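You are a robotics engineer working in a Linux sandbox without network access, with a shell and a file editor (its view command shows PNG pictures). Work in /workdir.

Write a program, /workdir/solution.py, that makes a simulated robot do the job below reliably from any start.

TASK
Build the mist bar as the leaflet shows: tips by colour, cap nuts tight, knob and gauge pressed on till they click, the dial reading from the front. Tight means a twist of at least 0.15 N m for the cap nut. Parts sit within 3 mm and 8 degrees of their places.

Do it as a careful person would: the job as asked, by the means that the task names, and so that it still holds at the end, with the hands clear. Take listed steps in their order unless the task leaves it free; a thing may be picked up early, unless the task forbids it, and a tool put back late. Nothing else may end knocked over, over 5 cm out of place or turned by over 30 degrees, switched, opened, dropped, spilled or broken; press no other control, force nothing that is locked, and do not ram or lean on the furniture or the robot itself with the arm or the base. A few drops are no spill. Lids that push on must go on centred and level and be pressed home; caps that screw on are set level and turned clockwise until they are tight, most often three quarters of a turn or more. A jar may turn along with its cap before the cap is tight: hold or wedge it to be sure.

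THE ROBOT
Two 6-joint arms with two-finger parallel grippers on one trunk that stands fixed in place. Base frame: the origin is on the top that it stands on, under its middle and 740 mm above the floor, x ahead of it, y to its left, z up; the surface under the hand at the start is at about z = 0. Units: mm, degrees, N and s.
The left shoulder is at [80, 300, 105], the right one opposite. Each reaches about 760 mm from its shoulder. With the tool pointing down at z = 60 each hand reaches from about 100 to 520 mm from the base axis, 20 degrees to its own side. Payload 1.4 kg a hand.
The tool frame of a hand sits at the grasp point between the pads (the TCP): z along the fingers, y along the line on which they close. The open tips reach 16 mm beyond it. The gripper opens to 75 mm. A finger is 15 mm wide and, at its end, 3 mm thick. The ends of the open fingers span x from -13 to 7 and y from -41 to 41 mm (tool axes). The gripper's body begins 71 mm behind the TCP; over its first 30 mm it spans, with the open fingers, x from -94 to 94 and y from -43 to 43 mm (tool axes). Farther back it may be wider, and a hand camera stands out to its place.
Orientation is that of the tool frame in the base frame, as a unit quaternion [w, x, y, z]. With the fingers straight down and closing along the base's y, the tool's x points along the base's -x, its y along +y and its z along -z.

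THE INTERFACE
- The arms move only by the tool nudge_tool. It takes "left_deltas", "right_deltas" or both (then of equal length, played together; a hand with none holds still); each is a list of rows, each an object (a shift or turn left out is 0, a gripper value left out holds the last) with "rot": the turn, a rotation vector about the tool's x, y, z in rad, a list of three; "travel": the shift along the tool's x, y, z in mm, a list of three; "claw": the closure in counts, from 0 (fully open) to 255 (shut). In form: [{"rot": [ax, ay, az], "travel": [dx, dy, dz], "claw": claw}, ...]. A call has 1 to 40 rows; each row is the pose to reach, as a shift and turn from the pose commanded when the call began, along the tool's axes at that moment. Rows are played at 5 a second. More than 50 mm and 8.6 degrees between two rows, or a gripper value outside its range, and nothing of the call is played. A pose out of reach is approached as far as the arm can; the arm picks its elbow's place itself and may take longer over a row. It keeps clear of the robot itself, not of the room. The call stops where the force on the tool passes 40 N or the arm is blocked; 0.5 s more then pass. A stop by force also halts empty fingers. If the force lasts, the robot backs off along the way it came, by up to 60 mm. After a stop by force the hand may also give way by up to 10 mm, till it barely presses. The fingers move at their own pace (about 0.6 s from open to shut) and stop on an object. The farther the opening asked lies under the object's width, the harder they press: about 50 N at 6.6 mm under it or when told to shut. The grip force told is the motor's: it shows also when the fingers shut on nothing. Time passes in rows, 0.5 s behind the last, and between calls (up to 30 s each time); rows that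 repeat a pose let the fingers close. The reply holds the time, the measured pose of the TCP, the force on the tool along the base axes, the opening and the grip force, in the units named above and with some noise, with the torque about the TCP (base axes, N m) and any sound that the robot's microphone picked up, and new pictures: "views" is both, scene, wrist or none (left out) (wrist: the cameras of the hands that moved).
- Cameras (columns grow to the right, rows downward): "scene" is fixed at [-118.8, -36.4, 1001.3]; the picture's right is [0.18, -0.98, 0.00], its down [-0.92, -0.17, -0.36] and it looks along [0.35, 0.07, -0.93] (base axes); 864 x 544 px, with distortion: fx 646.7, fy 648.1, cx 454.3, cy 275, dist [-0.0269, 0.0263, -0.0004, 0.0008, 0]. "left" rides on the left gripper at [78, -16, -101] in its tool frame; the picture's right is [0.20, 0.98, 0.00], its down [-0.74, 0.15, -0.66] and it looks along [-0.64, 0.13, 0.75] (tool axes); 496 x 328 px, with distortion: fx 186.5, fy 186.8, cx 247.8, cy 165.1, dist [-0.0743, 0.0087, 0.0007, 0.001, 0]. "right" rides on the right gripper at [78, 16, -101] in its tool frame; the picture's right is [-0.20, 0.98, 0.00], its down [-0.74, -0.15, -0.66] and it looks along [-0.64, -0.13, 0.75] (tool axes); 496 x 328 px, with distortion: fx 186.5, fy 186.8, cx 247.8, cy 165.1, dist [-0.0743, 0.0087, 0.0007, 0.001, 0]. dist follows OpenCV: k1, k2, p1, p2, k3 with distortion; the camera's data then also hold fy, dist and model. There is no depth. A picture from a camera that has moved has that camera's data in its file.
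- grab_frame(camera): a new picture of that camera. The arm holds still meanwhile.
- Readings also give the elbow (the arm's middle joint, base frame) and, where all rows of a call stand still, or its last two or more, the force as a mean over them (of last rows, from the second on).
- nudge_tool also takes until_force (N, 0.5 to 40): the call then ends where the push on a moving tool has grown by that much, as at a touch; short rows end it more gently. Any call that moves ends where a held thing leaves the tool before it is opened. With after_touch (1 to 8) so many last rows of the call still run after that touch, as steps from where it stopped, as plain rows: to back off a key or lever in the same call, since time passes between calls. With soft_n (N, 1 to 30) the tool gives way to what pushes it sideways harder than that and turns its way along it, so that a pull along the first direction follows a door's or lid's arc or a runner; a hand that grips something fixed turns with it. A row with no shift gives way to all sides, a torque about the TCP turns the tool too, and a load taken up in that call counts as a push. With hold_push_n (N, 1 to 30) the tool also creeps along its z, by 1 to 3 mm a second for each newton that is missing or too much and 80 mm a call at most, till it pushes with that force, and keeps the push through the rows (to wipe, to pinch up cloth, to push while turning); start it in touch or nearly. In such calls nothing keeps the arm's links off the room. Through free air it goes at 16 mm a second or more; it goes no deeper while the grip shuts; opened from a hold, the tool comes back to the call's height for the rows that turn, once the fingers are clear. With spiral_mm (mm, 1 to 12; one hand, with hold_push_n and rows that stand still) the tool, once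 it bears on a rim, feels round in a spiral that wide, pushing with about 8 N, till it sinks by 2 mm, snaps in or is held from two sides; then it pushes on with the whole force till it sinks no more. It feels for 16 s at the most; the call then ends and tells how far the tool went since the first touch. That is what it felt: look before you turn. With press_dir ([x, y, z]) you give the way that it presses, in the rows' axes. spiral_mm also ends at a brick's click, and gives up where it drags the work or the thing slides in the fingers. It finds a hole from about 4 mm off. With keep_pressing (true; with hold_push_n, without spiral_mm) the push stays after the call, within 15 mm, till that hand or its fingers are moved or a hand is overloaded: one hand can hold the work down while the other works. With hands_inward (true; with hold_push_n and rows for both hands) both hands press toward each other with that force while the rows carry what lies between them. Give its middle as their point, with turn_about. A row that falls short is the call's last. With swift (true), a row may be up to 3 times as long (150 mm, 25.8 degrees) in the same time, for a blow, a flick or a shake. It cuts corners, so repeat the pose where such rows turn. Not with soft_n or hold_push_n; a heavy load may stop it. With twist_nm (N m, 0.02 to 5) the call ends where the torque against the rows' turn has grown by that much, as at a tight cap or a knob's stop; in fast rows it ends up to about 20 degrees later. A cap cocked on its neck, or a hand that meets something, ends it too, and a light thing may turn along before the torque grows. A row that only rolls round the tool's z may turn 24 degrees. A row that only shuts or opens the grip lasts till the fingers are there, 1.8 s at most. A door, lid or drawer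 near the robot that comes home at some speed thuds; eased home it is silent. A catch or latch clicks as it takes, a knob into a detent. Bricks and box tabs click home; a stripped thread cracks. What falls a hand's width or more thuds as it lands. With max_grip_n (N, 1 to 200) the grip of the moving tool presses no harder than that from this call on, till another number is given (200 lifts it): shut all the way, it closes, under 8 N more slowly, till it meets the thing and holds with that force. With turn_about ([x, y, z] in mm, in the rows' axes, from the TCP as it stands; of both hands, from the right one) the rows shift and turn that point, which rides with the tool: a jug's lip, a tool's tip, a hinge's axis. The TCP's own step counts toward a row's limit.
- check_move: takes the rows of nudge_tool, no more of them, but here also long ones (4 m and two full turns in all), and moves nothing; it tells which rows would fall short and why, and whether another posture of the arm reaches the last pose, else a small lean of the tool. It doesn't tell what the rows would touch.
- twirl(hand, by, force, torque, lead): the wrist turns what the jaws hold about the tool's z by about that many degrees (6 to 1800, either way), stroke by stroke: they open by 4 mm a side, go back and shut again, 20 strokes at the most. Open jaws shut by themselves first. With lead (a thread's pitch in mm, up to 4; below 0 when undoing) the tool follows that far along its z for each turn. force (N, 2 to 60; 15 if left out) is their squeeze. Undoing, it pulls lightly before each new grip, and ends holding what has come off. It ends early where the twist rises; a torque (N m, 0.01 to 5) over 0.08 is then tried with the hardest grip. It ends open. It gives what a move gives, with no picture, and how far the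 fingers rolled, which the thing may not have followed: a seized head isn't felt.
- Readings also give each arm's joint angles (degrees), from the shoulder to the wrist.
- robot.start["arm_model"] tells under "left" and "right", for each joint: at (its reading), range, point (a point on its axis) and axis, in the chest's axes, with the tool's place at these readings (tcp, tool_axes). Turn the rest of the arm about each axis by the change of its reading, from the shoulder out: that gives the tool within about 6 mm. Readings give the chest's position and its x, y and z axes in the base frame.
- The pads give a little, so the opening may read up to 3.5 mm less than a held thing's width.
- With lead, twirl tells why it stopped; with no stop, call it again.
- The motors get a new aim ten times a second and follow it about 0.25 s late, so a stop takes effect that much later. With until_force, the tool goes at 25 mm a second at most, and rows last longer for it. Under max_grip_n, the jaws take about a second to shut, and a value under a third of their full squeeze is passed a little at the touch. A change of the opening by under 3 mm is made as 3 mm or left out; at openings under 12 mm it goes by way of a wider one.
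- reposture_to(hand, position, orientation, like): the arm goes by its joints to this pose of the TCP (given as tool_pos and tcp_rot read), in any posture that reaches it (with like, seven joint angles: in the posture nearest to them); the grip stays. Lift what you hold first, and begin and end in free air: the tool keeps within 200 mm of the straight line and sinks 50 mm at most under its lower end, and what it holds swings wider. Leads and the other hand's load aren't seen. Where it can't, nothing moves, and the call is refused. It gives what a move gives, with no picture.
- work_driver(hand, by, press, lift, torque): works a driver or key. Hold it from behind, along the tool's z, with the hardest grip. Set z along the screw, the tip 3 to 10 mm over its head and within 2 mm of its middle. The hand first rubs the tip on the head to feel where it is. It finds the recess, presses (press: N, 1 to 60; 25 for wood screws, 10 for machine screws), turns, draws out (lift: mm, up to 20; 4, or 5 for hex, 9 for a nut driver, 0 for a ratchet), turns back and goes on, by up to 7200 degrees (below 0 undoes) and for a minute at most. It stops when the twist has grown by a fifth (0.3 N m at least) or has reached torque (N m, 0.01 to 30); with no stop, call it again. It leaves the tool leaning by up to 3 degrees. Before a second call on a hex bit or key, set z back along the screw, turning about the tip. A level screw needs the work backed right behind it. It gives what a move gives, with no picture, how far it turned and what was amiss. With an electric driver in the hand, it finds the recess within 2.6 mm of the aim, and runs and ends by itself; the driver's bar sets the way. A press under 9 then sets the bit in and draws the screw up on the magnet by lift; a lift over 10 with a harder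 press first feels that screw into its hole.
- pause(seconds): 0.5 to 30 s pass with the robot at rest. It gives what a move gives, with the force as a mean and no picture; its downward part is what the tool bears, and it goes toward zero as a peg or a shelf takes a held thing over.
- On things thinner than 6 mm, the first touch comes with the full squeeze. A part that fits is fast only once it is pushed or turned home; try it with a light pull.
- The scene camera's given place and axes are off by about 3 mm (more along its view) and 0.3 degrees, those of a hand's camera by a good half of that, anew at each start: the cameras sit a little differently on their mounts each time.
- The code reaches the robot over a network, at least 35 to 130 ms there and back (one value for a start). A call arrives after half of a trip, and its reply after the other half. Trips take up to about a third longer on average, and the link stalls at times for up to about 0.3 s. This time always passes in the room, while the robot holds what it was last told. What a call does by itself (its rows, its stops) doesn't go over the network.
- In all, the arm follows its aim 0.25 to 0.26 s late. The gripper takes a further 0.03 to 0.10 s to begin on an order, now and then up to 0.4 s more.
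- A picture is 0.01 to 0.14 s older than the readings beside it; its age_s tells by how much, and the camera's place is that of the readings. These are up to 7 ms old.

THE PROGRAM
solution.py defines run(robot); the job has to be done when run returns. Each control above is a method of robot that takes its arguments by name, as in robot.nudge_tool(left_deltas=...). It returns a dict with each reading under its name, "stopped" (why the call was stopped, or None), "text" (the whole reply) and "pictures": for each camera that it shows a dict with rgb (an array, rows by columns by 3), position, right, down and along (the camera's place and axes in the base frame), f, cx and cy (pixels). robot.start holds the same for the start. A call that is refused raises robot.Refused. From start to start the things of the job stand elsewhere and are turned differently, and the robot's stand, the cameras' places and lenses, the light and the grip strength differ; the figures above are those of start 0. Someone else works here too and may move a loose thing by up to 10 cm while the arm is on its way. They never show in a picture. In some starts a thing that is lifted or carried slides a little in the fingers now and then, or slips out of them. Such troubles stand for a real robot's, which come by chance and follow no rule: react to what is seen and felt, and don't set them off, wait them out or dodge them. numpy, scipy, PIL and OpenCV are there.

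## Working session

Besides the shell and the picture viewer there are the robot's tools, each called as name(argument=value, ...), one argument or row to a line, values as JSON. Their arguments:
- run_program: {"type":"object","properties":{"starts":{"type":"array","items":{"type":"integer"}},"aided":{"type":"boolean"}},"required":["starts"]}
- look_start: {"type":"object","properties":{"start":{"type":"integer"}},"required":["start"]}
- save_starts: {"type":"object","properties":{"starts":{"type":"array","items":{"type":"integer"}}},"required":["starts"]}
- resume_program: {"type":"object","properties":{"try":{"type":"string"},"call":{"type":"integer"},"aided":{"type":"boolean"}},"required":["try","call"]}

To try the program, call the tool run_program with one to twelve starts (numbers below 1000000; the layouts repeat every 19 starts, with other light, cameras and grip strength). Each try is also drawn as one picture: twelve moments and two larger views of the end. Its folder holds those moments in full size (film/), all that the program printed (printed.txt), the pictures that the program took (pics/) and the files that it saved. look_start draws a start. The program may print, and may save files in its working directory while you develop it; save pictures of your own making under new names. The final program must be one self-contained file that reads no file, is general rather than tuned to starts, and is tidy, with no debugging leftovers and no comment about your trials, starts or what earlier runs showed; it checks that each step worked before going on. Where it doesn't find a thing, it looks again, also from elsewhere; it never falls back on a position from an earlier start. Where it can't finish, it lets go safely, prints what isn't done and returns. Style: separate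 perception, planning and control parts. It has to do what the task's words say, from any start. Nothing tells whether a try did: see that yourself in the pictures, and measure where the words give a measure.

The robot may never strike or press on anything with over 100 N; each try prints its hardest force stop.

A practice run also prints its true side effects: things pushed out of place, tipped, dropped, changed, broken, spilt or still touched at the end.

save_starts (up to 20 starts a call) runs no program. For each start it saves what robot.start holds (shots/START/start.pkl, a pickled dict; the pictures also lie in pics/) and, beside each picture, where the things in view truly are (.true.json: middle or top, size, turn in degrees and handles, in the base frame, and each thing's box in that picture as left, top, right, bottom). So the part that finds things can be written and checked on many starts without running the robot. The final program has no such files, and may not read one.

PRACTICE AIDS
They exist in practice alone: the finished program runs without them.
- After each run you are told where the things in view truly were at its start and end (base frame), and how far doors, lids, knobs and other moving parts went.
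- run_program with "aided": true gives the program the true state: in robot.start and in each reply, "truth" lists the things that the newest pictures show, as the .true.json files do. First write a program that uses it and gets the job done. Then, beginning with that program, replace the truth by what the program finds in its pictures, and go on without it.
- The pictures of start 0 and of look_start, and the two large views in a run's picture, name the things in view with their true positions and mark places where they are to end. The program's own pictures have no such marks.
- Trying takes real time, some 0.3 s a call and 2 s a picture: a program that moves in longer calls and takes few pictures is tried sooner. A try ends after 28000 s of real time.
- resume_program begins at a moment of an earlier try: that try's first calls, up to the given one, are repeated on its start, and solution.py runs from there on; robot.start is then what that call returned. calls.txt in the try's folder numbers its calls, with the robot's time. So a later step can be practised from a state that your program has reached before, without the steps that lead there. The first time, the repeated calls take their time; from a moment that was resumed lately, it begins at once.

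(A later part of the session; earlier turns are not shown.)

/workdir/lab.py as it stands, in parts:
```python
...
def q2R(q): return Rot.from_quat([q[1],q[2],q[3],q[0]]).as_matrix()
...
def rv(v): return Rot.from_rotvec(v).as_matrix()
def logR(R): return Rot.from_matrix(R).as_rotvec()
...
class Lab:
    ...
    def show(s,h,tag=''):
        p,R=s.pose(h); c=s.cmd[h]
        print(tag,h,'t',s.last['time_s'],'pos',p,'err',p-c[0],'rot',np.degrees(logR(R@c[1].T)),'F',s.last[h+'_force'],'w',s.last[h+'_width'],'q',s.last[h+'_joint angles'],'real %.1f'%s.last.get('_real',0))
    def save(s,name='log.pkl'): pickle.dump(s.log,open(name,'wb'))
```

```bash
cd /workdir; ls -R runs | head -80; head -c 5000 runs/002_start0/printed.txt; head -5 runs/002_start0/calls.txt
```

```text
runs:
002_start0

runs/002_start0:
calls.txt
film
film.png
log.pkl
pics
printed.txt
solution.py

runs/002_start0/film:
00_0s.png
01_0s.png
02_5s.png
03_5s.png
04_11s.png
05_11s.png
06_16s.png
07_16s.png
08_22s.png
09_22s.png
10_25s.png
11_25s.png

runs/002_start0/pics:
000_left.json
000_left.png
000_right.json
000_right.png
000_scene.json
000_scene.png
002_left.json
002_left.png
004_left.json
004_left.png
006_left.json
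006_left.png
008_left.json
008_left.png
011_left.json
011_left.png
013_left.json
013_left.png
015_left.json
015_left.png
017_left.json
017_left.png
019_left.json
019_left.png
022_left.json
022_left.png
024_left.json
024_left.png
026_right.json
026_right.png
028_right.json
028_right.png
030_right.json
030_right.png
033_right.json
033_right.png
035_right.json
035_right.png
037_right.json
037_right.png
039_right.json
039_right.png
041_right.json
041_right.png
044_right.json
044_right.png
046_right.json
046_right.png
048_right.json
048_right.png
/workdir/runs/002_start0 ['.link', 'solution.py', 'printed.txt', 'pics'] True
[{'name': 'green strainer', 'centre': [447.0, 53.0, 18.0], 'size': [17.0, 17.0, 36.0], 'yaw': 67.0, 'tilt': 0, 'foot_top_z': [0.0, 36.0]}, {'name': 'black seal', 'centre': [138.0, 180.0, 14.0], 'size': [17.0, 17.0, 4.0], 'yaw': -104.0, 'tilt': 0, 'foot_top_z': [12.0, 16.0]}, {'name': 'red spray tip', 'centre': [247.0, -274.0, 13.0], 'size': [17.0, 17.0, 18.0], 'yaw': -104.0, 'tilt': 0, 'foot_top_z': [4.0, 22.0]}, {'name': 'green strainer', 'centre': [157.0, 232.0, 8.0], 'size': [17.0, 17.0, 36.0], 'yaw': 3.0, 'tilt': 83, 'foot_top_z': [-5.0, 21.0]}, {'name': 'black seal', 'centre': [124.0, 127.0, 14.0], 'size': [17.0, 17.0, 4.0], 'yaw': -104.0, 'tilt': 0, 'foot_top_z': [12.0, 16.0]}, {'name': 'yellow spray tip', 'centre': [274.0, -187.0, 13.0], 'size': [17.0, 17.0, 18.0], 'yaw': 83.0, 'tilt': 0, 'foot_top_z': [4.0, 22.0]}, {'name': 'green strainer', 'centre': [334.0, 148.0, 18.0], 'size': [17.0, 17.0, 36.0], 'yaw': -13.0, 'tilt': 0, 'foot_top_z': [0.0, 36.0]}, {'name': 'black seal', 'centre': [110.0, 74.0, 14.0], 'size': [17.0, 17.0, 4.0], 'yaw': -104.0, 'tilt': 0, 'foot_top_z': [12.0, 16.0]}, {'name': 'blue spray tip', 'centre': [260.0, -221.0, 13.0], 'size':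 [17.0, 17.0, 18.0], 'yaw': -104.0, 'tilt': 0, 'foot_top_z': [4.0, 22.0]}, {'name': 'brass valve spool', 'centre': [188.0, -139.0, 19.0], 'size': [14.0, 14.0, 38.0], 'yaw': 89.0, 'tilt': 0, 'foot_top_z': [0.0, 38.0]}, {'name': 'cap nut', 'centre': [277.0, 121.0, 13.0], 'size': [32.0, 32.0, 25.0], 'yaw': -172.0, 'tilt': 0, 'foot_top_z': [0.0, 25.0]}, {'name': 'cap nut', 'centre': [277.0, 33.0, 13.0], 'size': [32.0, 32.0, 25.0], 'yaw': -97.0, 'tilt': 0, 'foot_top_z': [0.0, 25.0]}, {'name': 'cap nut', 'centre': [252.0, -33.0, 13.0], 'size': [32.0, 32.0, 25.0], 'yaw': 89.0, 'tilt': 0, 'foot_top_z': [0.0, 25.0]}, {'name': 'orange valve knob', 'centre': [387.0, 363.0, 9.0], 'size': [34.0, 34.0, 18.0], 'yaw': 127.0, 'tilt': 0, 'foot_top_z': [0.0, 18.0]}, {'name': 'pressure gauge', 'centre': [309.0, -274.0, 23.0], 'size': [40.0, 40.0, 38.0], 'yaw': -104.0, 'tilt': 0, 'foot_top_z': [4.0, 42.0]}, {'name': 'tip board', 'centre': [291.0, -229.0, 7.0], 'size': [170.0, 100.0, 14.0], 'yaw': -104.0, 'tilt': 0, 'foot_top_z': [0.0, 14.0]}]
 left t 1.0 pos [332.  248.6 151.1] err [ 2.  -1.4  1.1] rot [-0.34 -0.69 -0.23] F [2.3, -0.1, 2.3] w 75.0 q [9.2, 10.1, 0.0, 87.5, 81.7, 89.8, 9.0] real 0.2
 left t 2.1 pos [300.1 149.3 149.4] err [ 0.1 -0.7 -0.6] rot [-0.44  0.12  0.09] F [-3.7, 2.8, -3.7] w 75.0 q [31.6, 12.2, 0.0, 85.4, 82.2, 89.5, 1.7] real 0.2
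 left t 3.1 pos [327.9 101.1 120.1] err [-2.1  1.1  0.1] rot [-0.21  0.53  0.09] F [-4.3, 4.0, -1.4] w 75.0 q [35.6, 23.9, 0.0, 76.8, 79.7, 89.4, 5.7] real 0.2
 left t 4.1 pos [328.8  40.3 130.6] err [-1.2  0.3  0.6] rot [-0.28  0.23  0.01] F [-4.0, 3.5, -1.8] w 75.0 q [43.4, 34.6, 0.0, 58.0, 87.3, 89.6, 3.4] real 0.2
 left t 5.4 pos [220.   99.4 149.2] err [ 0.  -0.6 -0.8] rot [ 0.24  0.27 -0.03] F [2.8, -3.4, 2.2] w 75.0 q [50.4, 6.7, 0.0, 92.0, 81.7, 89.8, 5.4] real 0.2
 left t 6.4 pos [178.8  60.6 150. ] err [-1.2  0.6  0. ] rot [0.02 0.26 0.1 ] F [-2.6, 4.2, -3.8] w 75.0 q [63.0, 8.9, 0.0, 89.3, 81.9, 89.8, 3.1] real 0.2
 left t 7.6 pos [231.8 199.6 100.2] err [ 1.8 -0.4  0.2] rot [ 0.13 -0.4  -0.19] F [2.7, -2.3, 1.4] w 75.0 q [30.5, 7.5, 0.0, 106.7, 80.6, 90.2, 0.3] real 0.2
 left t 8.8 pos [329.4 101.1 120.7] err [-0.6  1.1  0.7] rot [-0.11 -0.11 -0.11] F [-0.7, 2.1, -0.9] w 75.0 q [32.4, 21.9, 0.0, 79.3, 78.6, 90.0, 32.3] real 0.2
 left t 9.9 pos [329.9 101.  120.3] err [-0.1  1.   0.3] rot [-0.17 -0.3   0.25] F [-0.1, 1.3, 0.0] w 75.0 q [39.1, 22.9, 0.0, 78.0, 78.8, 90.0, -20.7] real 0.2
 left t 11.0 pos [329.7  98.3 120. ] err [-0.3 -1.7  0. ] rot [-0.32  0.08 -0.33] F [1.8, -2.1, 2.8] w 75.0 q [36.7, 9.7, 0.0, 94.5, 60.8, 91.4, 6.3] real 0.2
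 left t 12.2 pos [302.9 300.  129.7] err [ 2.9  0.  -0.3] rot [ 0.11 -0.34  0.  ] F [1.2, -0.5, 1.4] w 75.0 q [0.1, 2.9, 0.0, 100.5, 76.2, 90.1, 0.0] real 0.2
 right t 13.3 pos [ 328.9 -249.6  150.5] err [-1.1  0.4  0.5] rot [0.23 0.34 0.  ] F [5.1, 0.5, 1.8] w 75.0 q [9.0, 10.3, 0.0, 87.7, 82.4, 89.7, 9.0] real 0.2
 right t 14.4 pos [ 299.8 -148.7  149.7] err [-0.2  1.3 -0.3] rot [ 0.25 -0.05 -0.34] F [0.1, -1.0, -0.2] w 75.0 q [31.8, 12.2, 0.0, 85.4, 82.2, 89.8, 2.2] real 0.2
 right t 15.4 pos [ 329.9 -100.3  120.6] err [-0.1 -0.3  0.6] rot [0.33 0.09 0.02] F [-5.1, -3.6, -3.0] w 75.0 q [35.6, 24.0, 0.0, 76.4, 79.5, 89.7, 5.6] real 0.2
 right t 16.5 pos [339.2 -31.3 129.1] err [ 9.2  8.7 -0.9] rot [ 2.34 -2.08 -0.23] F [-6.0, -5.5, -5.4] w 75.0 q [43.3, 34.8, 0.0, 57.5, 84.4, 89.7, 3.7] real 0.2
 right t 17.7 pos [ 218.6 -100.1  149.4] err [-1.4 -0.1 -0.6] rot [-0.18  0.42 -0.08] F [3.7, 3.0, 2.1] w 75.0 q [50.4, 6.4, 0.0, 92.4, 81.6, 89.7, 5.5] real 0.2
 right t 18.7 pos [178.8 -61.  150.5] err [-1.2 -1.   0.5] rot [ 0.1   0.06 -0.67] F [0.2, -2.9, -1.2] w 75.0 q [62.9, 8.6, 0.0, 89.5, 81.9, 891 1.0 s reposture_to
2 1.0 s grab_frame
3 2.1 s reposture_to
4 2.1 s grab_frame
5 3.1 s reposture_to
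```

```bash
cd /workdir; cat > mont.py <<'E'
import sys,cv2,numpy as np,os
def mont(ims,cols,out,labels=None,rot=False,s=1):
    ims=[im.copy() for im in ims]
    if rot: ims=[np.ascontiguousarray(im[::-1,::-1]) for im in ims]
    if s!=1: ims=[cv2.resize(im,None,fx=s,fy=s,interpolation=cv2.INTER_CUBIC if s>1 else cv2.INTER_AREA) for im in ims]
    H=max(i.shape[0] for i in ims);W=max(i.shape[1] for i in ims)
    ims=[cv2.copyMakeBorder(i,0,H-i.shape[0],0,W-i.shape[1],cv2.BORDER_CONSTANT) for i in ims]
    if labels:
        for im,l in zip(ims,labels): cv2.putText(im,str(l),(3,14),0,.5,(0,255,255),1,cv2.LINE_AA)
    while len(ims)%cols: ims.append(np.zeros_like(ims[0]))
    cv2.imwrite(out,np.vstack([np.hstack(ims[i:i+cols]) for i in range(0,len(ims),cols)]))
if __name__=='__main__':
    fs=sys.argv[3:]
    mont([cv2.imread(f) for f in fs],int(sys.argv[1]),'tmp/m.png',[os.path.basename(f)[:-4] for f in fs],s=float(sys.argv[2]))
E
python3 mont.py 3 1 runs/002_start0/pics/{002,006,008,011,013,015,022}_left.png runs/002_start0/pics/{026,028}_right.png
```

```text
(no output)
```

View /workdir/tmp/m.png

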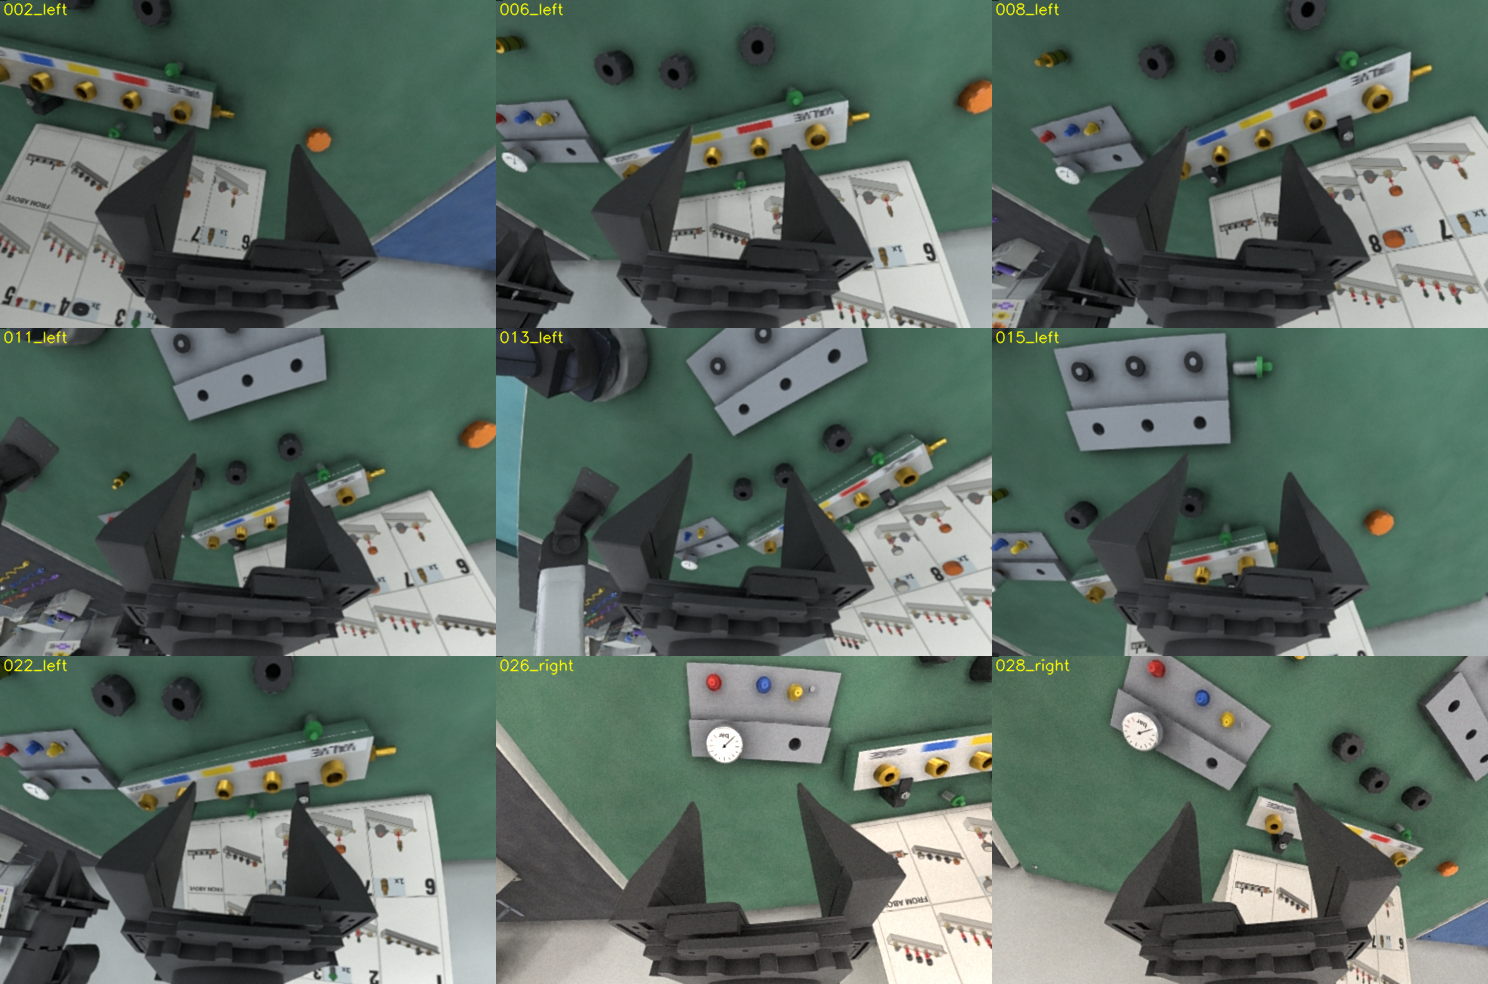

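```bash
cd /workdir; cat > vis0.py <<'E'
import numpy as np, cv2, pickle
def project(pic,P):
    R=np.array([pic['right'],pic['down'],pic['along']]); X=(np.asarray(P,float)-pic['position'])@R.T
    x,y=X[...,0]/X[...,2],X[...,1]/X[...,2]; k1,k2,p1,p2,k3=pic['dist']; r2=x*x+y*y
    g=1+k1*r2+k2*r2*r2+k3*r2**3
    return np.stack([pic['f']*(x*g+2*p1*x*y+p2*(r2+2*x*x))+pic['cx'],pic['fy']*(y*g+p1*(r2+2*y*y)+2*p2*x*y)+pic['cy']],-1)
E
python3 -c "
from vis0 import *
from mont import mont
log=pickle.load(open('runs/002_start0/log.pkl','rb'))
T=log[0][2]['truth']
ims=[]
for n,k,o in log:
    if n=='grab_frame':
        pic=o['pictures'][k['camera']]; im=np.ascontiguousarray(pic['rgb'][...,::-1])
        for t in T:
            u=project(pic,t['centre'])
            if abs(u).max()<1000: cv2.circle(im,(int(u[0]),int(u[1])),2,(255,0,255),-1)
        ims.append(im)
mont([ims[i] for i in (2,3,6,11,12,14)],3,'tmp/m.png')
print(log[4][2]['truth']); print(log[3][2]['text'])
"
```

```text
[{'name': 'green strainer', 'centre': [447.0, 53.0, 18.0], 'size': [17.0, 17.0, 36.0], 'yaw': 67.0, 'tilt': 0, 'foot_top_z': [0.0, 36.0]}, {'name': 'black seal', 'centre': [138.0, 180.0, 14.0], 'size': [17.0, 17.0, 4.0], 'yaw': -104.0, 'tilt': 0, 'foot_top_z': [12.0, 16.0]}, {'name': 'red spray tip', 'centre': [247.0, -274.0, 13.0], 'size': [17.0, 17.0, 18.0], 'yaw': -104.0, 'tilt': 0, 'foot_top_z': [4.0, 22.0]}, {'name': 'green strainer', 'centre': [157.0, 232.0, 8.0], 'size': [17.0, 17.0, 36.0], 'yaw': 3.0, 'tilt': 83, 'foot_top_z': [-5.0, 21.0]}, {'name': 'black seal', 'centre': [124.0, 127.0, 14.0], 'size': [17.0, 17.0, 4.0], 'yaw': -104.0, 'tilt': 0, 'foot_top_z': [12.0, 16.0]}, {'name': 'yellow spray tip', 'centre': [274.0, -187.0, 13.0], 'size': [17.0, 17.0, 18.0], 'yaw': 83.0, 'tilt': 0, 'foot_top_z':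 [4.0, 22.0]}, {'name': 'green strainer', 'centre': [334.0, 148.0, 18.0], 'size': [17.0, 17.0, 36.0], 'yaw': -13.0, 'tilt': 0, 'foot_top_z': [0.0, 36.0]}, {'name': 'black seal', 'centre': [110.0, 74.0, 14.0], 'size': [17.0, 17.0, 4.0], 'yaw': -104.0, 'tilt': 0, 'foot_top_z': [12.0, 16.0]}, {'name': 'blue spray tip', 'centre': [260.0, -221.0, 13.0], 'size': [17.0, 17.0, 18.0], 'yaw': -104.0, 'tilt': 0, 'foot_top_z': [4.0, 22.0]}, {'name': 'brass valve spool', 'centre': [188.0, -139.0, 19.0], 'size': [14.0, 14.0, 38.0], 'yaw': 89.0, 'tilt': 0, 'foot_top_z': [0.0, 38.0]}, {'name': 'cap nut', 'centre': [277.0, 121.0, 13.0], 'size': [32.0, 32.0, 25.0], 'yaw': -172.0, 'tilt': 0, 'foot_top_z': [0.0, 25.0]}, {'name': 'cap nut', 'centre': [277.0, 33.0, 13.0], 'size': [32.0, 32.0, 25.0], 'yaw': -97.0, 'tilt': 0, 'foot_top_z': [0.0, 25.0]}, {'name': 'cap nut', 'centre': [252.0, -33.0, 13.0], 'size': [32.0, 32.0, 25.0], 'yaw': 89.0, 'tilt': 0, 'foot_top_z': [0.0, 25.0]}, {'name': 'orange valve knob', 'centre': [387.0, 363.0, 9.0], 'size': [34.0, 34.0, 18.0], 'yaw': 127.0, 'tilt': 0, 'foot_top_z': [0.0, 18.0]}, {'name': 'pressure gauge', 'centre': [309.0, -274.0, 23.0], 'size': [40.0, 40.0, 38.0], 'yaw': -104.0, 'tilt': 0, 'foot_top_z': [4.0, 42.0]}, {'name': 'tip board', 'centre': [291.0, -229.0, 7.0], 'size': [170.0, 100.0, 14.0], 'yaw': -104.0, 'tilt': 0, 'foot_top_z': [0.0, 14.0]}]
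time_s: 2.1
left_tool_pos: [300.1, 149.3, 149.4]
left_tcp_rot: [0.0, 0.258, 0.966, -0.004]
left_force: [-3.7, 2.8, -3.7]
left_ft_torque: [-0.04, -0.02, 0.0]
left_width: 75.0
left_grip_force: 0.1
left_joint angles: [31.6, 12.2, 0.0, 85.4, 82.2, 89.5, 1.7]
left_elbow: [124.9, 260.0, 362.9]
right_tool_pos: [400.2, -296.1, 117.8]
right_tcp_rot: [-0.01, 0.0, 1.0, 0.004]
right_force: [2.5, 0.9, 1.6]
right_ft_torque: [-0.01, 0.03, -0.02]
right_width: 75.0
right_grip_force: 0.0
right_joint angles: [0.4, 26.4, 0.0, 73.9, 80.9, 89.5, 0.4]
right_elbow: [197.0, -299.0, 341.9]
chest position: [-0.1, -0.1, 105.0]
chest axes: [[1.0, 0.0, 0.0], [0.0, 1.0, 0.0], [0.0, 0.0, 1.0]]
```

View /workdir/tmp/m.png

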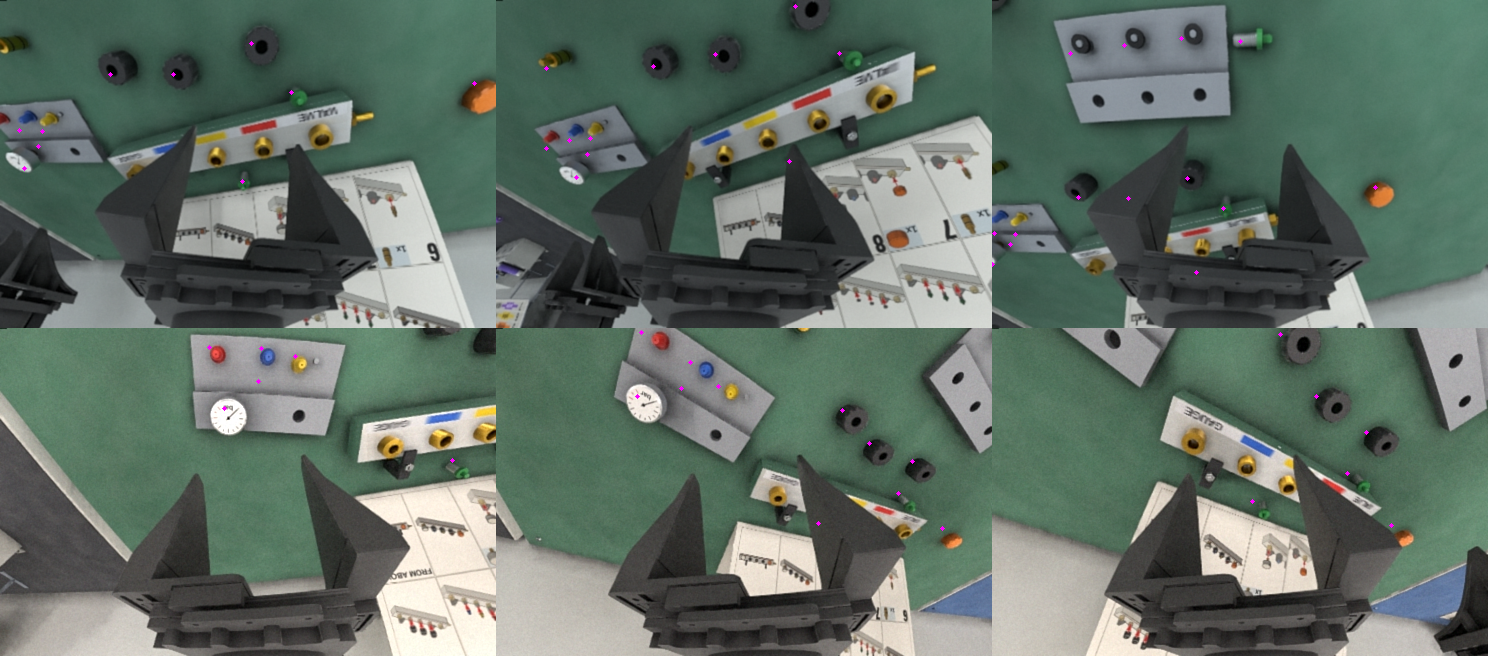

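```bash
cd /workdir; cat > kin0.py <<'E'
from lab import *
class Chain:
    def __init__(s,m,chest):
        idx=[0,1,3,4,5,6]; s.idx=idx
        s.at=np.radians(np.array(m['at'])[idx]); s.pt=np.array(m['point'])[idx]+chest; s.ax=np.array(m['axis'])[idx]
        s.ax/=np.linalg.norm(s.ax,axis=1)[:,None]
        s.tcp=np.array(m['tcp'])+chest; s.R=np.array(m['tool_axes']).T
        s.R=Rot.from_matrix(s.R).as_matrix()
        s.lim=np.radians(np.array(m['range'])[idx])
    def fk(s,q,frames=False):
        R=np.eye(3);t=np.zeros(3);P=[];A=[];F=[]
        for i in range(6):
            P.append(R@s.pt[i]+t);A.append(R@s.ax[i])
            Ri=rv(s.ax[i]*(q[i]-s.at[i])); t=t+R@(s.pt[i]-Ri@s.pt[i]); R=R@Ri;F.append((R,t))
        if frames: return R@s.tcp+t,R@s.R,np.array(P),np.array(A),F
        return R@s.tcp+t,R@s.R
def jq(o,h): return np.radians(np.array(o[h+'_joint angles'])[[0,1,3,4,5,6]])
E
cat > cal0.py <<'E'
from kin0 import *
from vis0 import *
from scipy.optimize import least_squares
import sys
def blobs(rgb):
    hsv=cv2.cvtColor(rgb,cv2.COLOR_RGB2HSV).astype(int);H,S,V=hsv[...,0],hsv[...,1],hsv[...,2]
    M={'orange valve knob':(H>4)&(H<17)&(S>140)&(V>90),'red spray tip':((H<5)|(H>170))&(S>130)&(V>50),'blue spray tip':(H>100)&(H<125)&(S>130),
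       'cap nut':(S<70)&(V<80),'black seal':(S<70)&(V<80),'yellow spray tip':(H>18)&(H<32)&(S>140)}
    out={}
    for k,m in M.items():
        n,l,st,c=cv2.connectedComponentsWithStats(cv2.morphologyEx(m.astype('u1'),cv2.MORPH_CLOSE,np.ones((3,3))))
        out[k]=[(c[i],st[i]) for i in range(1,n) if st[i,4]>15 and st[i,0]>0 and st[i,1]>0 and st[i,0]+st[i,2]<496]
    return out
def calib(log,h,verbose=True):
    st=log[0][2];T=st['truth'];ch=Chain(st['arm_model'][h],np.array(st['chest position']))
    obs=[]
    for n,k,o in log:
        if 'left_tool_pos' in o: last=o
        if h in (o.get('pictures') or {}):
            pic=o['pictures'][h];B=blobs(pic['rgb']);L=[]
            for t in T:
                if t['name'] not in B: continue
                u=project(pic,t['centre']); d=np.linalg.norm(np.array(t['centre'])-pic['position']); s=t['size'][0]/d*186
                c=[b for b in B[t['name']] if np.linalg.norm(b[0]-u)<22 and .4*s*s<b[1][4]<4*s*s]
                if len(c)==1: L.append((t['centre'],c[0][0]))
            if L: obs.append((jq(last,h),pic,np.array([l[0] for l in L]),np.array([l[1] for l in L]),last))
    def res(x):
        r=[x/np.radians(5)]
        for q,pic,P,U,last in obs:
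            p0,R0=ch.fk(q);p1,R1=ch.fk(q+x);D=R1@R0.T
            pc=dict(pic,position=D@(pic['position']-p0)+p1,right=D@pic['right'],down=D@pic['down'],along=D@pic['along'])
            r.append((project(pc,P)-U).ravel())
        return np.concatenate(r)
    s=least_squares(res,np.zeros(6),loss='soft_l1')
    if verbose:
        print(h,np.degrees(s.x),'n',len(s.fun)//2,'med',np.median(abs(s.fun)))
        print(' fk err',np.array([ch.fk(o[0])[0]-o[4][h+'_tool_pos'] for o in obs]).std(0),np.array([ch.fk(o[0])[0]-o[4][h+'_tool_pos'] for o in obs]).mean(0))
        print(' tcp shift',np.array([ch.fk(o[0]+s.x)[0]-ch.fk(o[0])[0] for o in obs]).mean(0))
    return ch,s.x
if __name__=='__main__':
    log=pickle.load(open(sys.argv[1],'rb'))
    for h in('left','right'): calib(log,h)
E
python3 cal0.py runs/002_start0/log.pkl; python3 -c "
import pickle,cv2,numpy as np
for i in range(19):
    d=pickle.load(open(f'shots/{i}/start.pkl','rb'))
    s=''
    for c in ('left','right','scene'):
        p=d['pictures'][c]; g=cv2.cvtColor(p['rgb'],cv2.COLOR_RGB2GRAY).astype('f4')
        gm=np.hypot(cv2.Sobel(g,5,1,0),cv2.Sobel(g,5,0,1))
        s+=f' {c} f{p[\"f\"]} {g.shape} k{p[\"dist\"][0]:.3f} sharp{np.percentile(gm,99.7)/np.percentile(g,98):.1f}'
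    from lab import q2R
    off=[q2R(d[h+'_tcp_rot']).T@(d['pictures'][h]['position']-d[h+'_tool_pos']) for h in('left','right')]
    ax=[q2R(d[h+'_tcp_rot']).T@(d['pictures'][h]['along']) for h in('left',)]
    print(i,s,off[0].round(),off[1].round(),ax[0],d['left_tool_pos'])
"
```

```text
left [-1.21 -0.83  1.11 -1.22 -2.77  0.88] n 50 med 0.7592197760342287
 fk err [0.26 0.09 0.17] [-0.15 -0.23  0.02]
 tcp shift [-0.68 -2.23 -0.49]
right [-0.76  3.47 -5.04  5.53  1.1  -0.91] n 43 med 1.5980577178804012
 fk err [0.23 0.14 0.21] [-0.05 -0.14 -0.02]
 tcp shift [ 2.84 -7.25  5.81]
0  left f186.5 (328, 496) k-0.074 sharp2.0 right f186.5 (328, 496) k-0.074 sharp2.1 scene f646.7 (544, 864) k-0.027 sharp2.5 [  78.  -16. -102.] [  79.   16. -101.] [-0.64  0.13  0.75] [397.1, 296.1, 104.4]
1  left f186.5 (328, 496) k-0.074 sharp2.6 right f186.5 (328, 496) k-0.074 sharp2.6 scene f735.6 (544, 864) k-0.027 sharp2.6 [  77.  -17. -101.] [  76.   16. -101.] [-0.64  0.13  0.75] [397.0, 296.5, 114.3]
2  left f186.5 (328, 496) k-0.074 sharp1.6 right f186.5 (328, 496) k-0.074 sharp2.3 scene f735.6 (544, 864) k-0.027 sharp2.3 [  77.  -17. -101.] [  76.   16. -101.] [-0.64  0.13  0.75] [398.9, 296.4, 120.2]
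3  left f186.5 (328, 496) k-0.074 sharp2.1 right f186.5 (328, 496) k-0.074 sharp1.9 scene f735.6 (544, 864) k-0.027 sharp2.6 [  78.  -16. -101.] [  79.   15. -101.] [-0.64  0.13  0.75] [398.8, 296.4, 111.7]
4  left f186.5 (328, 496) k-0.074 sharp1.8 right f186.5 (328, 496) k-0.074 sharp2.5 scene f735.6 (544, 864) k-0.027 sharp2.7 [  77.  -17. -101.] [  76.   16. -101.] [-0.64  0.13  0.75] [398.6, 296.1, 112.1]
5  left f186.5 (328, 496) k-0.074 sharp2.2 right f186.5 (328, 496) k-0.074 sharp2.5 scene f497.5 (544, 864) k-0.027 sharp2.1 [  77.  -17. -101.] [  76.   17. -101.] [-0.64  0.13  0.75] [399.0, 296.6, 112.8]
6  left f186.5 (328, 496) k-0.074 sharp1.9 right f186.5 (328, 496) k-0.074 sharp1.7 scene f735.6 (544, 864) k-0.027 sharp2.0 [  78.  -17. -101.] [  76.   15. -101.] [-0.64  0.13  0.75] [400.1, 296.5, 106.2]
7  left f186.5 (328, 496) k-0.074 sharp2.4 right f186.5 (328, 496) k-0.074 sharp1.8 scene f735.6 (544, 864) k-0.027 sharp2.9 [  78.  -16. -101.] [  78.   15. -101.] [-0.64  0.13  0.75] [393.0, 296.9, 113.5]
8  left f186.5 (328, 496) k-0.074 sharp2.2 right f186.5 (328, 496) k-0.074 sharp2.4 scene f735.6 (544, 864) k-0.027 sharp2.5 [  79.  -16. -101.] [  79.   14. -101.] [-0.64  0.13  0.75] [398.1, 296.2, 112.3]
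9  left f186.5 (328, 496) k-0.074 sharp2.0 right f186.5 (328, 496) k-0.074 sharp2.1 scene f634.8 (544, 864) k-0.027 sharp2.1 [  78.  -15. -101.] [  79.   16. -101.] [-0.64  0.13  0.75] [397.9, 296.1, 113.0]
10  left f186.5 (328, 496) k-0.074 sharp1.6 right f186.5 (328, 496) k-0.074 sharp2.4 scene f735.6 (544, 864) k-0.027 sharp2.3 [  79.  -17. -101.] [  77.   15. -102.] [-0.64  0.13  0.75] [392.9, 296.3, 114.7]
11  left f186.5 (328, 496) k-0.074 sharp1.9 right f186.5 (328, 496) k-0.074 sharp2.0 scene f711.9 (544, 864) k-0.027 sharp2.6 [  78.  -16. -102.] [  78.   14. -101.] [-0.64  0.13  0.76] [188.8, 630.4, 111.1]
12  left f186.5 (328, 496) k-0.074 sharp2.0 right f186.5 (328, 496) k-0.074 sharp2.4 scene f735.6 (544, 864) k-0.027 sharp2.6 [  77.  -16. -101.] [  77.   17. -101.] [-0.64  0.13  0.76] [398.9, 295.8, 110.4]
13  left f186.5 (328, 496) k-0.074 sharp1.5 right f186.5 (328, 496) k-0.074 sharp2.5 scene f629.5 (544, 864) k-0.027 sharp2.6 [  78.  -15. -101.] [  79.   17. -101.] [-0.64  0.13  0.75] [397.3, 296.4, 112.6]
14  left f186.5 (328, 496) k-0.074 sharp1.6 right f186.5 (328, 496) k-0.074 sharp2.1 scene f573.5 (544, 864) k-0.027 sharp2.7 [  78.  -16. -101.] [  79.   15. -101.] [-0.64  0.13  0.75] [399.0, 296.1, 117.0]
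15  left f186.5 (328, 496) k-0.074 sharp2.0 right f186.5 (328, 496) k-0.074 sharp1.9 scene f735.6 (544, 864) k-0.027 sharp2.8 [  78.  -16. -101.] [  79.   16. -102.] [-0.64  0.13  0.75] [396.9, 296.4, 105.4]
16  left f186.5 (328, 496) k-0.074 sharp2.3 right f186.5 (328, 496) k-0.074 sharp2.4 scene f735.6 (544, 864) k-0.027 sharp2.7 [  78.  -16. -101.] [  79.   15. -101.] [-0.64  0.13  0.75] [398.4, 296.7, 111.7]
17  left f186.5 (328, 496) k-0.074 sharp1.9 right f186.5 (328, 496) k-0.074 sharp1.7 scene f735.6 (544, 864) k-0.027 sharp2.4 [  78.  -17. -101.] [  77.   15. -101.] [-0.64  0.14  0.75] [396.7, 296.5, 112.3]
18  left f186.5 (328, 496) k-0.074 sharp1.5 right f186.5 (328, 496) k-0.074 sharp2.3 scene f735.6 (544, 864) k-0.027 sharp2.7 [  78.  -17. -101.] [  78.   15. -101.] [-0.64  0.13  0.75] [393.0, 296.4, 114.8]
```

```bash
cd /workdir; cat >> kin0.py <<'E'
def ik(ch,p,R,q0,it=60):
    q=np.array(q0,float)
    for _ in range(it):
        pp,RR,P,A,_F=ch.fk(q,True)
        e=np.r_[(p-pp)/200,logR(R@RR.T)]
        if np.linalg.norm(e)<1e-5: break
        J=np.vstack([np.cross(A,pp-P).T/200,A.T])
        d=np.linalg.solve(J.T@J+1e-4*np.eye(6),J.T@e); q=np.clip(q+d*min(1,.4/abs(d).max()),ch.lim[:,0],ch.lim[:,1])
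    return q,np.linalg.norm(e)
class Lab2(Lab):
    def __init__(s,robot,off):
        super().__init__(robot); st=robot.start
        s.ch={h:Chain(st['arm_model'][h],np.array(st['chest position'])) for h in('left','right')}; s.off={h:np.radians(v) for h,v in off.items()}
    def conv(s,h,p,R):
        q,e=ik(s.ch[h],np.array(p,float),R,jq(s.last,h))
        if e>1e-3: print('IK miss',h,p,e)
        return s.ch[h].fk(q-s.off[h])
    def trep(s,h,p,R): return s.rep(h,*s.conv(h,p,R))
    def tgo(s,h,p,R,**k): return s.go(h,*s.conv(h,p,R),**k)
    def true(s,h): return s.ch[h].fk(jq(s.last,h)+s.off[h])
    def heading(s,h,p): return np.degrees(np.arctan2(p[1]-(300 if h=='left' else -300),p[0]-60))
E
cat > solution.py <<'E'
import sys, os
sys.path.insert(0,'/workdir')
from kin0 import *
def run(robot):
    L=Lab2(robot,dict(left=[-1.21,-0.83,1.11,-1.22,-2.77,0.88],right=[-0.76,3.47,-5.04,5.53,1.1,-0.91]))
    try:
      for h,xy,z,name in [('left',(387,363),22,'knob'),('left',(277,121),26,'nut'),('left',(334,148),38,'str'),('left',(124,127),24,'seal'),('right',(247,-274),24,'tip'),('right',(188,-139),40,'spool'),('right',(309,-274),42,'gauge')]:
        g='right' if h=='left' else 'left'; sg=1 if h=='left' else -1
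        R=ori(L.heading(h,xy)); p=np.array([*xy,z],float)
        L.trep(h,p+[0,0,70],R); L.tgo(h,p+[0,0,30],R,claw=60,views='wrist'); L.tgo(h,p,R,step=10,hold=1,views='wrist'); L.show(h,name)
        L.go(h,claw=255,max_grip_n=15,hold=5,views='wrist'); L.show(h)
        L.tgo(h,p+[0,0,80],R,views='wrist'); L.show(h)
        print([t for t in L.last['truth'] if t['centre'][2]>50],L.true(h)[0])
        c=np.array([250,0,170.])
        for tilt,dy,dz in((90,0,62),(130,-35,50)):
            Rh=ori(-58*sg,tilt); L.trep(h,c-Rh[:,2]*18,Rh)
            Ro=ori(0,0); po=c+[-8,dy*sg,dz]-Ro@[78,16*sg,-101]
            L.trep(g,po+[0,-80*sg,20],Ro); L.tgo(g,po,Ro,views='wrist',hold=1); L.show(g,'obs'); L.tgo(g,po+[0,-120*sg,20],Ro)
        L.trep(g,(330,-300*sg,140),ori(0))
        L.trep(h,p+[0,0,90],R); L.tgo(h,p+[0,0,10],R); L.tgo(h,p,R,step=5,hold=1); L.go(h,claw=60,hold=3); L.tgo(h,p+[0,0,90],R,claw=60)
    finally: L.save()
E
```

```text
(no output)
```

run_program(
  starts=[0],
  aided=true,
)

```text
start 0: the program ran to its end; ended at 193 s after 133 calls; force stops 0; side effects: none; picture: runs/003_start0/film.png
truly, at the start (base frame, mm): green strainer middle [447.0, 53.0, 18.0], turned 67.0 degrees; black seal middle [138.0, 180.0, 14.0], turned -104.0 degrees; red spray tip middle [247.0, -274.0, 13.0], turned -104.0 degrees; green strainer middle [157.0, 232.0, 8.0], turned 3.0 degrees; black seal middle [124.0, 127.0, 14.0], turned -104.0 degrees; yellow spray tip middle [274.0, -187.0, 13.0], turned 83.0 degrees; green strainer middle [334.0, 148.0, 18.0], turned -13.0 degrees; black seal middle [110.0, 74.0, 14.0], turned -104.0 degrees; blue spray tip middle [260.0, -221.0, 13.0], turned -104.0 degrees; brass valve spool middle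 [188.0, -139.0, 19.0], turned 89.0 degrees; cap nut middle [277.0, 121.0, 13.0], turned -172.0 degrees; cap nut middle [277.0, 33.0, 13.0], turned -97.0 degrees; cap nut middle [252.0, -33.0, 13.0], turned 89.0 degrees; orange valve knob middle [387.0, 363.0, 9.0], turned 127.0 degrees; pressure gauge middle [309.0, -274.0, 23.0], turned -104.0 degrees; tip board middle [291.0, -229.0, 7.0], turned -104.0 degrees
truly, at the end (base frame, mm): green strainer middle [447.0, 53.0, 18.0], turned 67.0 degrees; black seal middle [136.0, 180.0, 14.0], turned -104.0 degrees; red spray tip middle [244.0, -265.0, 15.0], turned -104.0 degrees; green strainer middle [157.0, 232.0, 8.0], turned 3.0 degrees; black seal middle [122.0, 122.0, 16.0], turned -98.0 degrees; yellow spray tip middle [273.0, -187.0, 13.0], turned 83.0 degrees; green strainer middle [327.0, 170.0, 8.0], turned -14.0 degrees; black seal middle [110.0, 73.0, 14.0], turned -104.0 degrees; blue spray tip middle [260.0, -221.0, 13.0], turned -104.0 degrees; brass valve spool middle [179.0, -118.0, 7.0], turned 22.0 degrees; cap nut middle [275.0, 119.0, 13.0], turned -172.0 degrees; cap nut middle [277.0, 33.0, 13.0], turned -97.0 degrees; cap nut middle [169.0, -28.0, 13.0], turned 77.0 degrees; orange valve knob middle [386.0, 365.0, 9.0], turned 127.0 degrees; pressure gauge middle [310.0, -267.0, 33.0], turned -105.0 degrees; tip board middle [291.0, -228.0, 7.0], turned -104.0 degrees
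4.5, 0.0, 58.3, 88.0, 92.7, 42.1] real 0.7
IK miss right [242.69 -11.69 158.43] 3.9834265839756915
refused right [  -6.26 -394.02 -165.75] it found no way there; nothing moved
obs left t 129.3 pos [318.3  54.6 117.5] err [-1.14  1.79 -0.42] rot [ 0.14  0.23 -0.17] F [-0.8, 1.2, -0.6] w 57.0 q [40.5, 28.0, 0.0, 71.2, 82.0, 92.8, 38.2] real 0.7
spool right t 142.6 pos [ 180.9 -135.4   31.8] err [-0.78  0.94  1.52] rot [ 0.22  0.06 -0.16] F [-0.5, -0.3, 0.9] w 57.0 q [52.3, -5.1, 0.0, 130.6, 50.4, 88.7, 1.2] real 0.5
 right t 147.8 pos [ 181.  -136.4   30.4] err [-0.68 -0.06  0.12] rot [-0.04  0.05  0.19] F [-0.4, -0.4, -0.8] w 0.0 q [52.3, -4.9, 0.0, 130.8, 50.2, 88.8, 0.8] real 1.0
 right t 149.2 pos [ 182.  -134.5  106.2] err [-1.09  0.03 -2.65] rot [-0.29  0.31  0.2 ] F [0.0, -1.0, -2.3] w 0.0 q [52.4, -8.0, 0.0, 115.8, 68.7, 88.8, 0.8] real 0.5
[] [ 187.11 -139.03  117.43]
obs left t 153.4 pos [319.2  18.4 128.8] err [ 0.35  0.64 -0.57] rot [-0.26 -0.27 -0.07] F [0.5, 1.3, 0.9] w 57.0 q [44.1, 34.5, 0.0, 58.4, 87.7, 92.7, 42.0] real 0.5
IK miss right [242.69 -11.69 158.43] 3.9833164667090184
refused right [  -7.57 -393.14 -165.7 ] it found no way there; nothing moved
obs left t 157.4 pos [318.4  53.8 119.2] err [-1.04  0.99  1.28] rot [0.02 0.23 0.06] F [-1.6, 1.3, -0.3] w 57.0 q [40.5, 28.0, 0.0, 70.7, 82.3, 92.7, 38.4] real 0.5
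gauge right t 170.7 pos [ 306.2 -267.6   36.6] err [-0.4  -0.58  1.76] rot [-0.11 -0.14  0.34] F [-0.3, -0.2, 0.7] w 57.6 q [6.7, 4.1, 0.0, 120.4, 51.4, 89.1, 0.7] real 0.4
 right t 173.7 pos [ 305.9 -269.5   35. ] err [-0.7  -2.48  0.16] rot [-0.79 -0.06  0.09] F [-1.3, -0.5, 1.2] w 39.6 q [6.7, 4.3, 0.0, 120.5, 51.3, 89.6, 0.8] real 1.0
 right t 175.1 pos [ 308.  -269.6  109. ] err [-0.65 -2.82 -4.54] rot [-0.81  0.51 -0.13] F [0.5, 0.1, -2.8] w 39.6 q [6.6, 1.7, 0.0, 106.0, 68.9, 89.6, 0.8] real 0.7
[{'name': 'pressure gauge', 'centre': [311.0, -273.0, 96.0], 'size': [40.0, 40.0, 38.0], 'yaw': -106.0, 'tilt': 2, 'foot_top_z': [77.0, 116.0]}] [ 308.31 -276.82  117.72]
obs left t 179.4 pos [318.2  19.  128.9] err [-0.65  1.24 -0.47] rot [-0.26 -0.16  0.04] F [-5.9, 6.5, -3.6] w 57.0 q [44.1, 34.2, 0.0, 58.9, 87.5, 92.6, 42.0] real 0.9
IK miss right [242.69 -11.69 158.43] 3.983489604666111
refused right [  -6.55 -393.88 -165.69] it found no way there; nothing moved
obs left t 183.4 pos [317.1  53.7 118.6] err [-2.34  0.89  0.68] rot [0.02 0.23 0.06] F [-1.4, 1.6, -1.2] w 57.0 q [40.6, 27.9, 0.0, 71.1, 82.2, 92.7, 38.5] real 0.7
```

```bash
cd /workdir; cut -c1-150 runs/003_start0/printed.txt | grep -v obs | head -42; cat > lastpics.py <<'E'
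import pickle
def pics(run):
    log=pickle.load(open(run+'/log.pkl','rb'));out=[]
    for i,(n,k,o) in enumerate(log):
        for c,p in (o.get('pictures') or {}).items(): out.append((i,c,p['rgb'][...,::-1]))
    return out
E
python3 -c "
from lastpics import *
from mont import *
P=pics('runs/003_start0')[3:]
print(len(P))
sel=[p for i,p in enumerate(P) if i%6 in(1,2,3,4)]
mont([p[2][30:230,130:370] if i%4<3 else p[2][0:200,130:370] for i,p in enumerate(sel)],8,'tmp/m.png',[(p[0],p[1]) for p in sel])
"
```

```text
knob left t 3.5 pos [387.2 363.9  24.2] err [ 0.54 -0.74  1.77] rot [-0.01 -0.28  0.03] F [-0.5, -0.5, 0.7] w 57.0 q [-9.6, 27.0, 0.0, 94.5, 59.2, 92.
 left t 6.8 pos [386.5 364.5  22.2] err [-0.16 -0.14 -0.23] rot [-0.16  0.06 -0.07] F [-1.8, -0.1, -0.1] w 33.3 q [-9.7, 27.3, 0.0, 94.5, 59.2, 92.6, 
 left t 8.2 pos [385.8 365.   97.6] err [-0.59  0.4  -5.07] rot [-0.19  0.52 -0.06] F [-5.4, -1.3, -3.3] w 33.3 q [-9.8, 24.7, 0.0, 81.0, 75.8, 92.6, 
[{'name': 'orange valve knob', 'centre': [387.0, 364.0, 84.0], 'size': [34.0, 34.0, 18.0], 'yaw': 127.0, 'tilt': 0, 'foot_top_z': [75.0, 93.0]}] [386.
IK miss left [242.69  11.69 158.43] 3.9835478778578954
refused left [ -12.53  422.57 -179.86] it found no way there; nothing moved
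nut left t 30.8 pos [277.9 121.3  29. ] err [-1.11 -1.63  1.92] rot [-0.21  0.27 -0.09] F [0.0, 0.7, 0.7] w 57.3 q [40.9, 16.3, 0.0, 108.4, 56.2, 92.5
 left t 34.4 pos [278.5 122.8  27.5] err [-0.51 -0.13  0.42] rot [0.07 0.03 0.16] F [-1.9, 1.1, -0.6] w 31.2 q [40.8, 16.3, 0.0, 108.8, 55.9, 92.8, -0
 left t 35.8 pos [278.9 123.7 105. ] err [ 0.12  0.57 -2.41] rot [0.34 0.42 0.06] F [-1.6, -0.3, -4.0] w 31.2 q [40.6, 13.0, 0.0, 94.9, 73.6, 92.8, -0
[{'name': 'cap nut', 'centre': [276.0, 119.0, 90.0], 'size': [32.0, 32.0, 25.0], 'yaw': -172.0, 'tilt': 0, 'foot_top_z': [77.0, 102.0]}] [276.99 121.7
IK miss left [242.69  11.69 158.43] 3.983602989446531
refused left [ -11.84  422.97 -179.87] it found no way there; nothing moved
str left t 57.6 pos [335.2 149.1  50.1] err [ 0.1  -0.69 11.35] rot [-0.06 -0.44  0.02] F [1.6, -2.4, 8.1] w 57.0 q [30.4, 21.2, 0.0, 96.6, 62.8, 92.9
 left t 63.0 pos [340.6 159.5  50.7] err [ 5.5   9.71 11.95] rot [ 2.27 -1.91 -0.51] F [1.6, 0.2, 5.8] w 0.0 q [29.9, 20.9, 0.0, 97.0, 62.4, 95.7, -1.
 left t 64.3 pos [336.6 152.1 115.4] err [ 1.77  2.16 -3.56] rot [ 1.17 -0.3  -0.22] F [-0.1, 0.7, -2.2] w 0.0 q [30.4, 20.0, 0.0, 83.5, 77.7, 94.0, -
[] [335.66 149.95 114.22]
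IK miss left [242.69  11.69 158.43] 3.983792898825093
refused left [ -12.79  422.44 -179.83] it found no way there; nothing moved
seal left t 86.9 pos [127.5 128.2  27.9] err [-1.2   0.03  1.51] rot [-0.22  0.18  0.04] F [-1.0, 0.1, 0.0] w 57.6 q [71.0, -4.3, 0.0, 131.6, 53.4, 92
 left t 91.5 pos [129. 130.  27.] err [0.3  1.83 0.61] rot [ 0.24 -0.16  0.21] F [-0.2, 0.8, 0.1] w 15.9 q [70.8, -4.0, 0.0, 131.7, 53.5, 93.0, -0.8] 
 left t 92.8 pos [130.  129.7 104.6] err [ 1.45  1.12 -2.21] rot [ 0.56 -0.1   0.05] F [1.5, 0.1, -3.7] w 15.9 q [70.6, -8.1, 0.0, 117.1, 72.5, 93.0, 
[{'name': 'black seal', 'centre': [123.0, 123.0, 91.0], 'size': [17.0, 17.0, 4.0], 'yaw': -100.0, 'tilt': 2, 'foot_top_z': [89.0, 94.0]}] [125.36 128.
IK miss left [242.69  11.69 158.43] 3.9838280064496483
refused left [ -11.75  423.03 -179.85] it found no way there; nothing moved
tip right t 114.6 pos [ 245.7 -268.1   21.3] err [ 1.78 -0.1   7.47] rot [-0.14 -0.4  -0.12] F [0.5, -1.3, 7.3] w 57.0 q [8.7, -7.9, 0.0, 135.6, 48.0,
 right t 119.6 pos [ 246.1 -271.7   20.2] err [ 2.18 -3.7   6.37] rot [-1.16 -0.58  0.07] F [-0.1, 0.1, 6.7] w 15.3 q [8.6, -7.8, 0.0, 135.7, 47.8, 90
 right t 120.9 pos [ 246.8 -270.4   89.7] err [ 0.49 -2.76 -2.21] rot [-0.96 -0.11 -0.03] F [0.6, -0.2, -2.8] w 15.3 q [8.6, -11.7, 0.0, 122.5, 65.3, 
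[{'name': 'red spray tip', 'centre': [248.0, -274.0, 82.0], 'size': [17.0, 17.0, 18.0], 'yaw': -104.0, 'tilt': 2, 'foot_top_z': [73.0, 92.0]}] [ 247.5
IK miss right [242.69 -11.69 158.43] 3.9834265839756915
refused right [  -6.26 -394.02 -165.75] it found no way there; nothing moved
spool right t 142.6 pos [ 180.9 -135.4   31.8] err [-0.78  0.94  1.52] rot [ 0.22  0.06 -0.16] F [-0.5, -0.3, 0.9] w 57.0 q [52.3, -5.1, 0.0, 130.6, 5
 right t 147.8 pos [ 181.  -136.4   30.4] err [-0.68 -0.06  0.12] rot [-0.04  0.05  0.19] F [-0.4, -0.4, -0.8] w 0.0 q [52.3, -4.9, 0.0, 130.8, 50.2, 
 right t 149.2 pos [ 182.  -134.5  106.2] err [-1.09  0.03 -2.65] rot [-0.29  0.31  0.2 ] F [0.0, -1.0, -2.3] w 0.0 q [52.4, -8.0, 0.0, 115.8, 68.7, 8
[] [ 187.11 -139.03  117.43]
IK miss right [242.69 -11.69 158.43] 3.9833164667090184
refused right [  -7.57 -393.14 -165.7 ] it found no way there; nothing moved
gauge right t 170.7 pos [ 306.2 -267.6   36.6] err [-0.4  -0.58  1.76] rot [-0.11 -0.14  0.34] F [-0.3, -0.2, 0.7] w 57.6 q [6.7, 4.1, 0.0, 120.4, 51.
 right t 173.7 pos [ 305.9 -269.5   35. ] err [-0.7  -2.48  0.16] rot [-0.79 -0.06  0.09] F [-1.3, -0.5, 1.2] w 39.6 q [6.7, 4.3, 0.0, 120.5, 51.3, 89
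 right t 175.1 pos [ 308.  -269.6  109. ] err [-0.65 -2.82 -4.54] rot [-0.81  0.51 -0.13] F [0.5, 0.1, -2.8] w 39.6 q [6.6, 1.7, 0.0, 106.0, 68.9, 89.
[{'name': 'pressure gauge', 'centre': [311.0, -273.0, 96.0], 'size': [40.0, 40.0, 38.0], 'yaw': -106.0, 'tilt': 2, 'foot_top_z': [77.0, 116.0]}] [ 308
IK miss right [242.69 -11.69 158.43] 3.983489604666111
refused right [  -6.55 -393.88 -165.69] it found no way there; nothing moved
42
```

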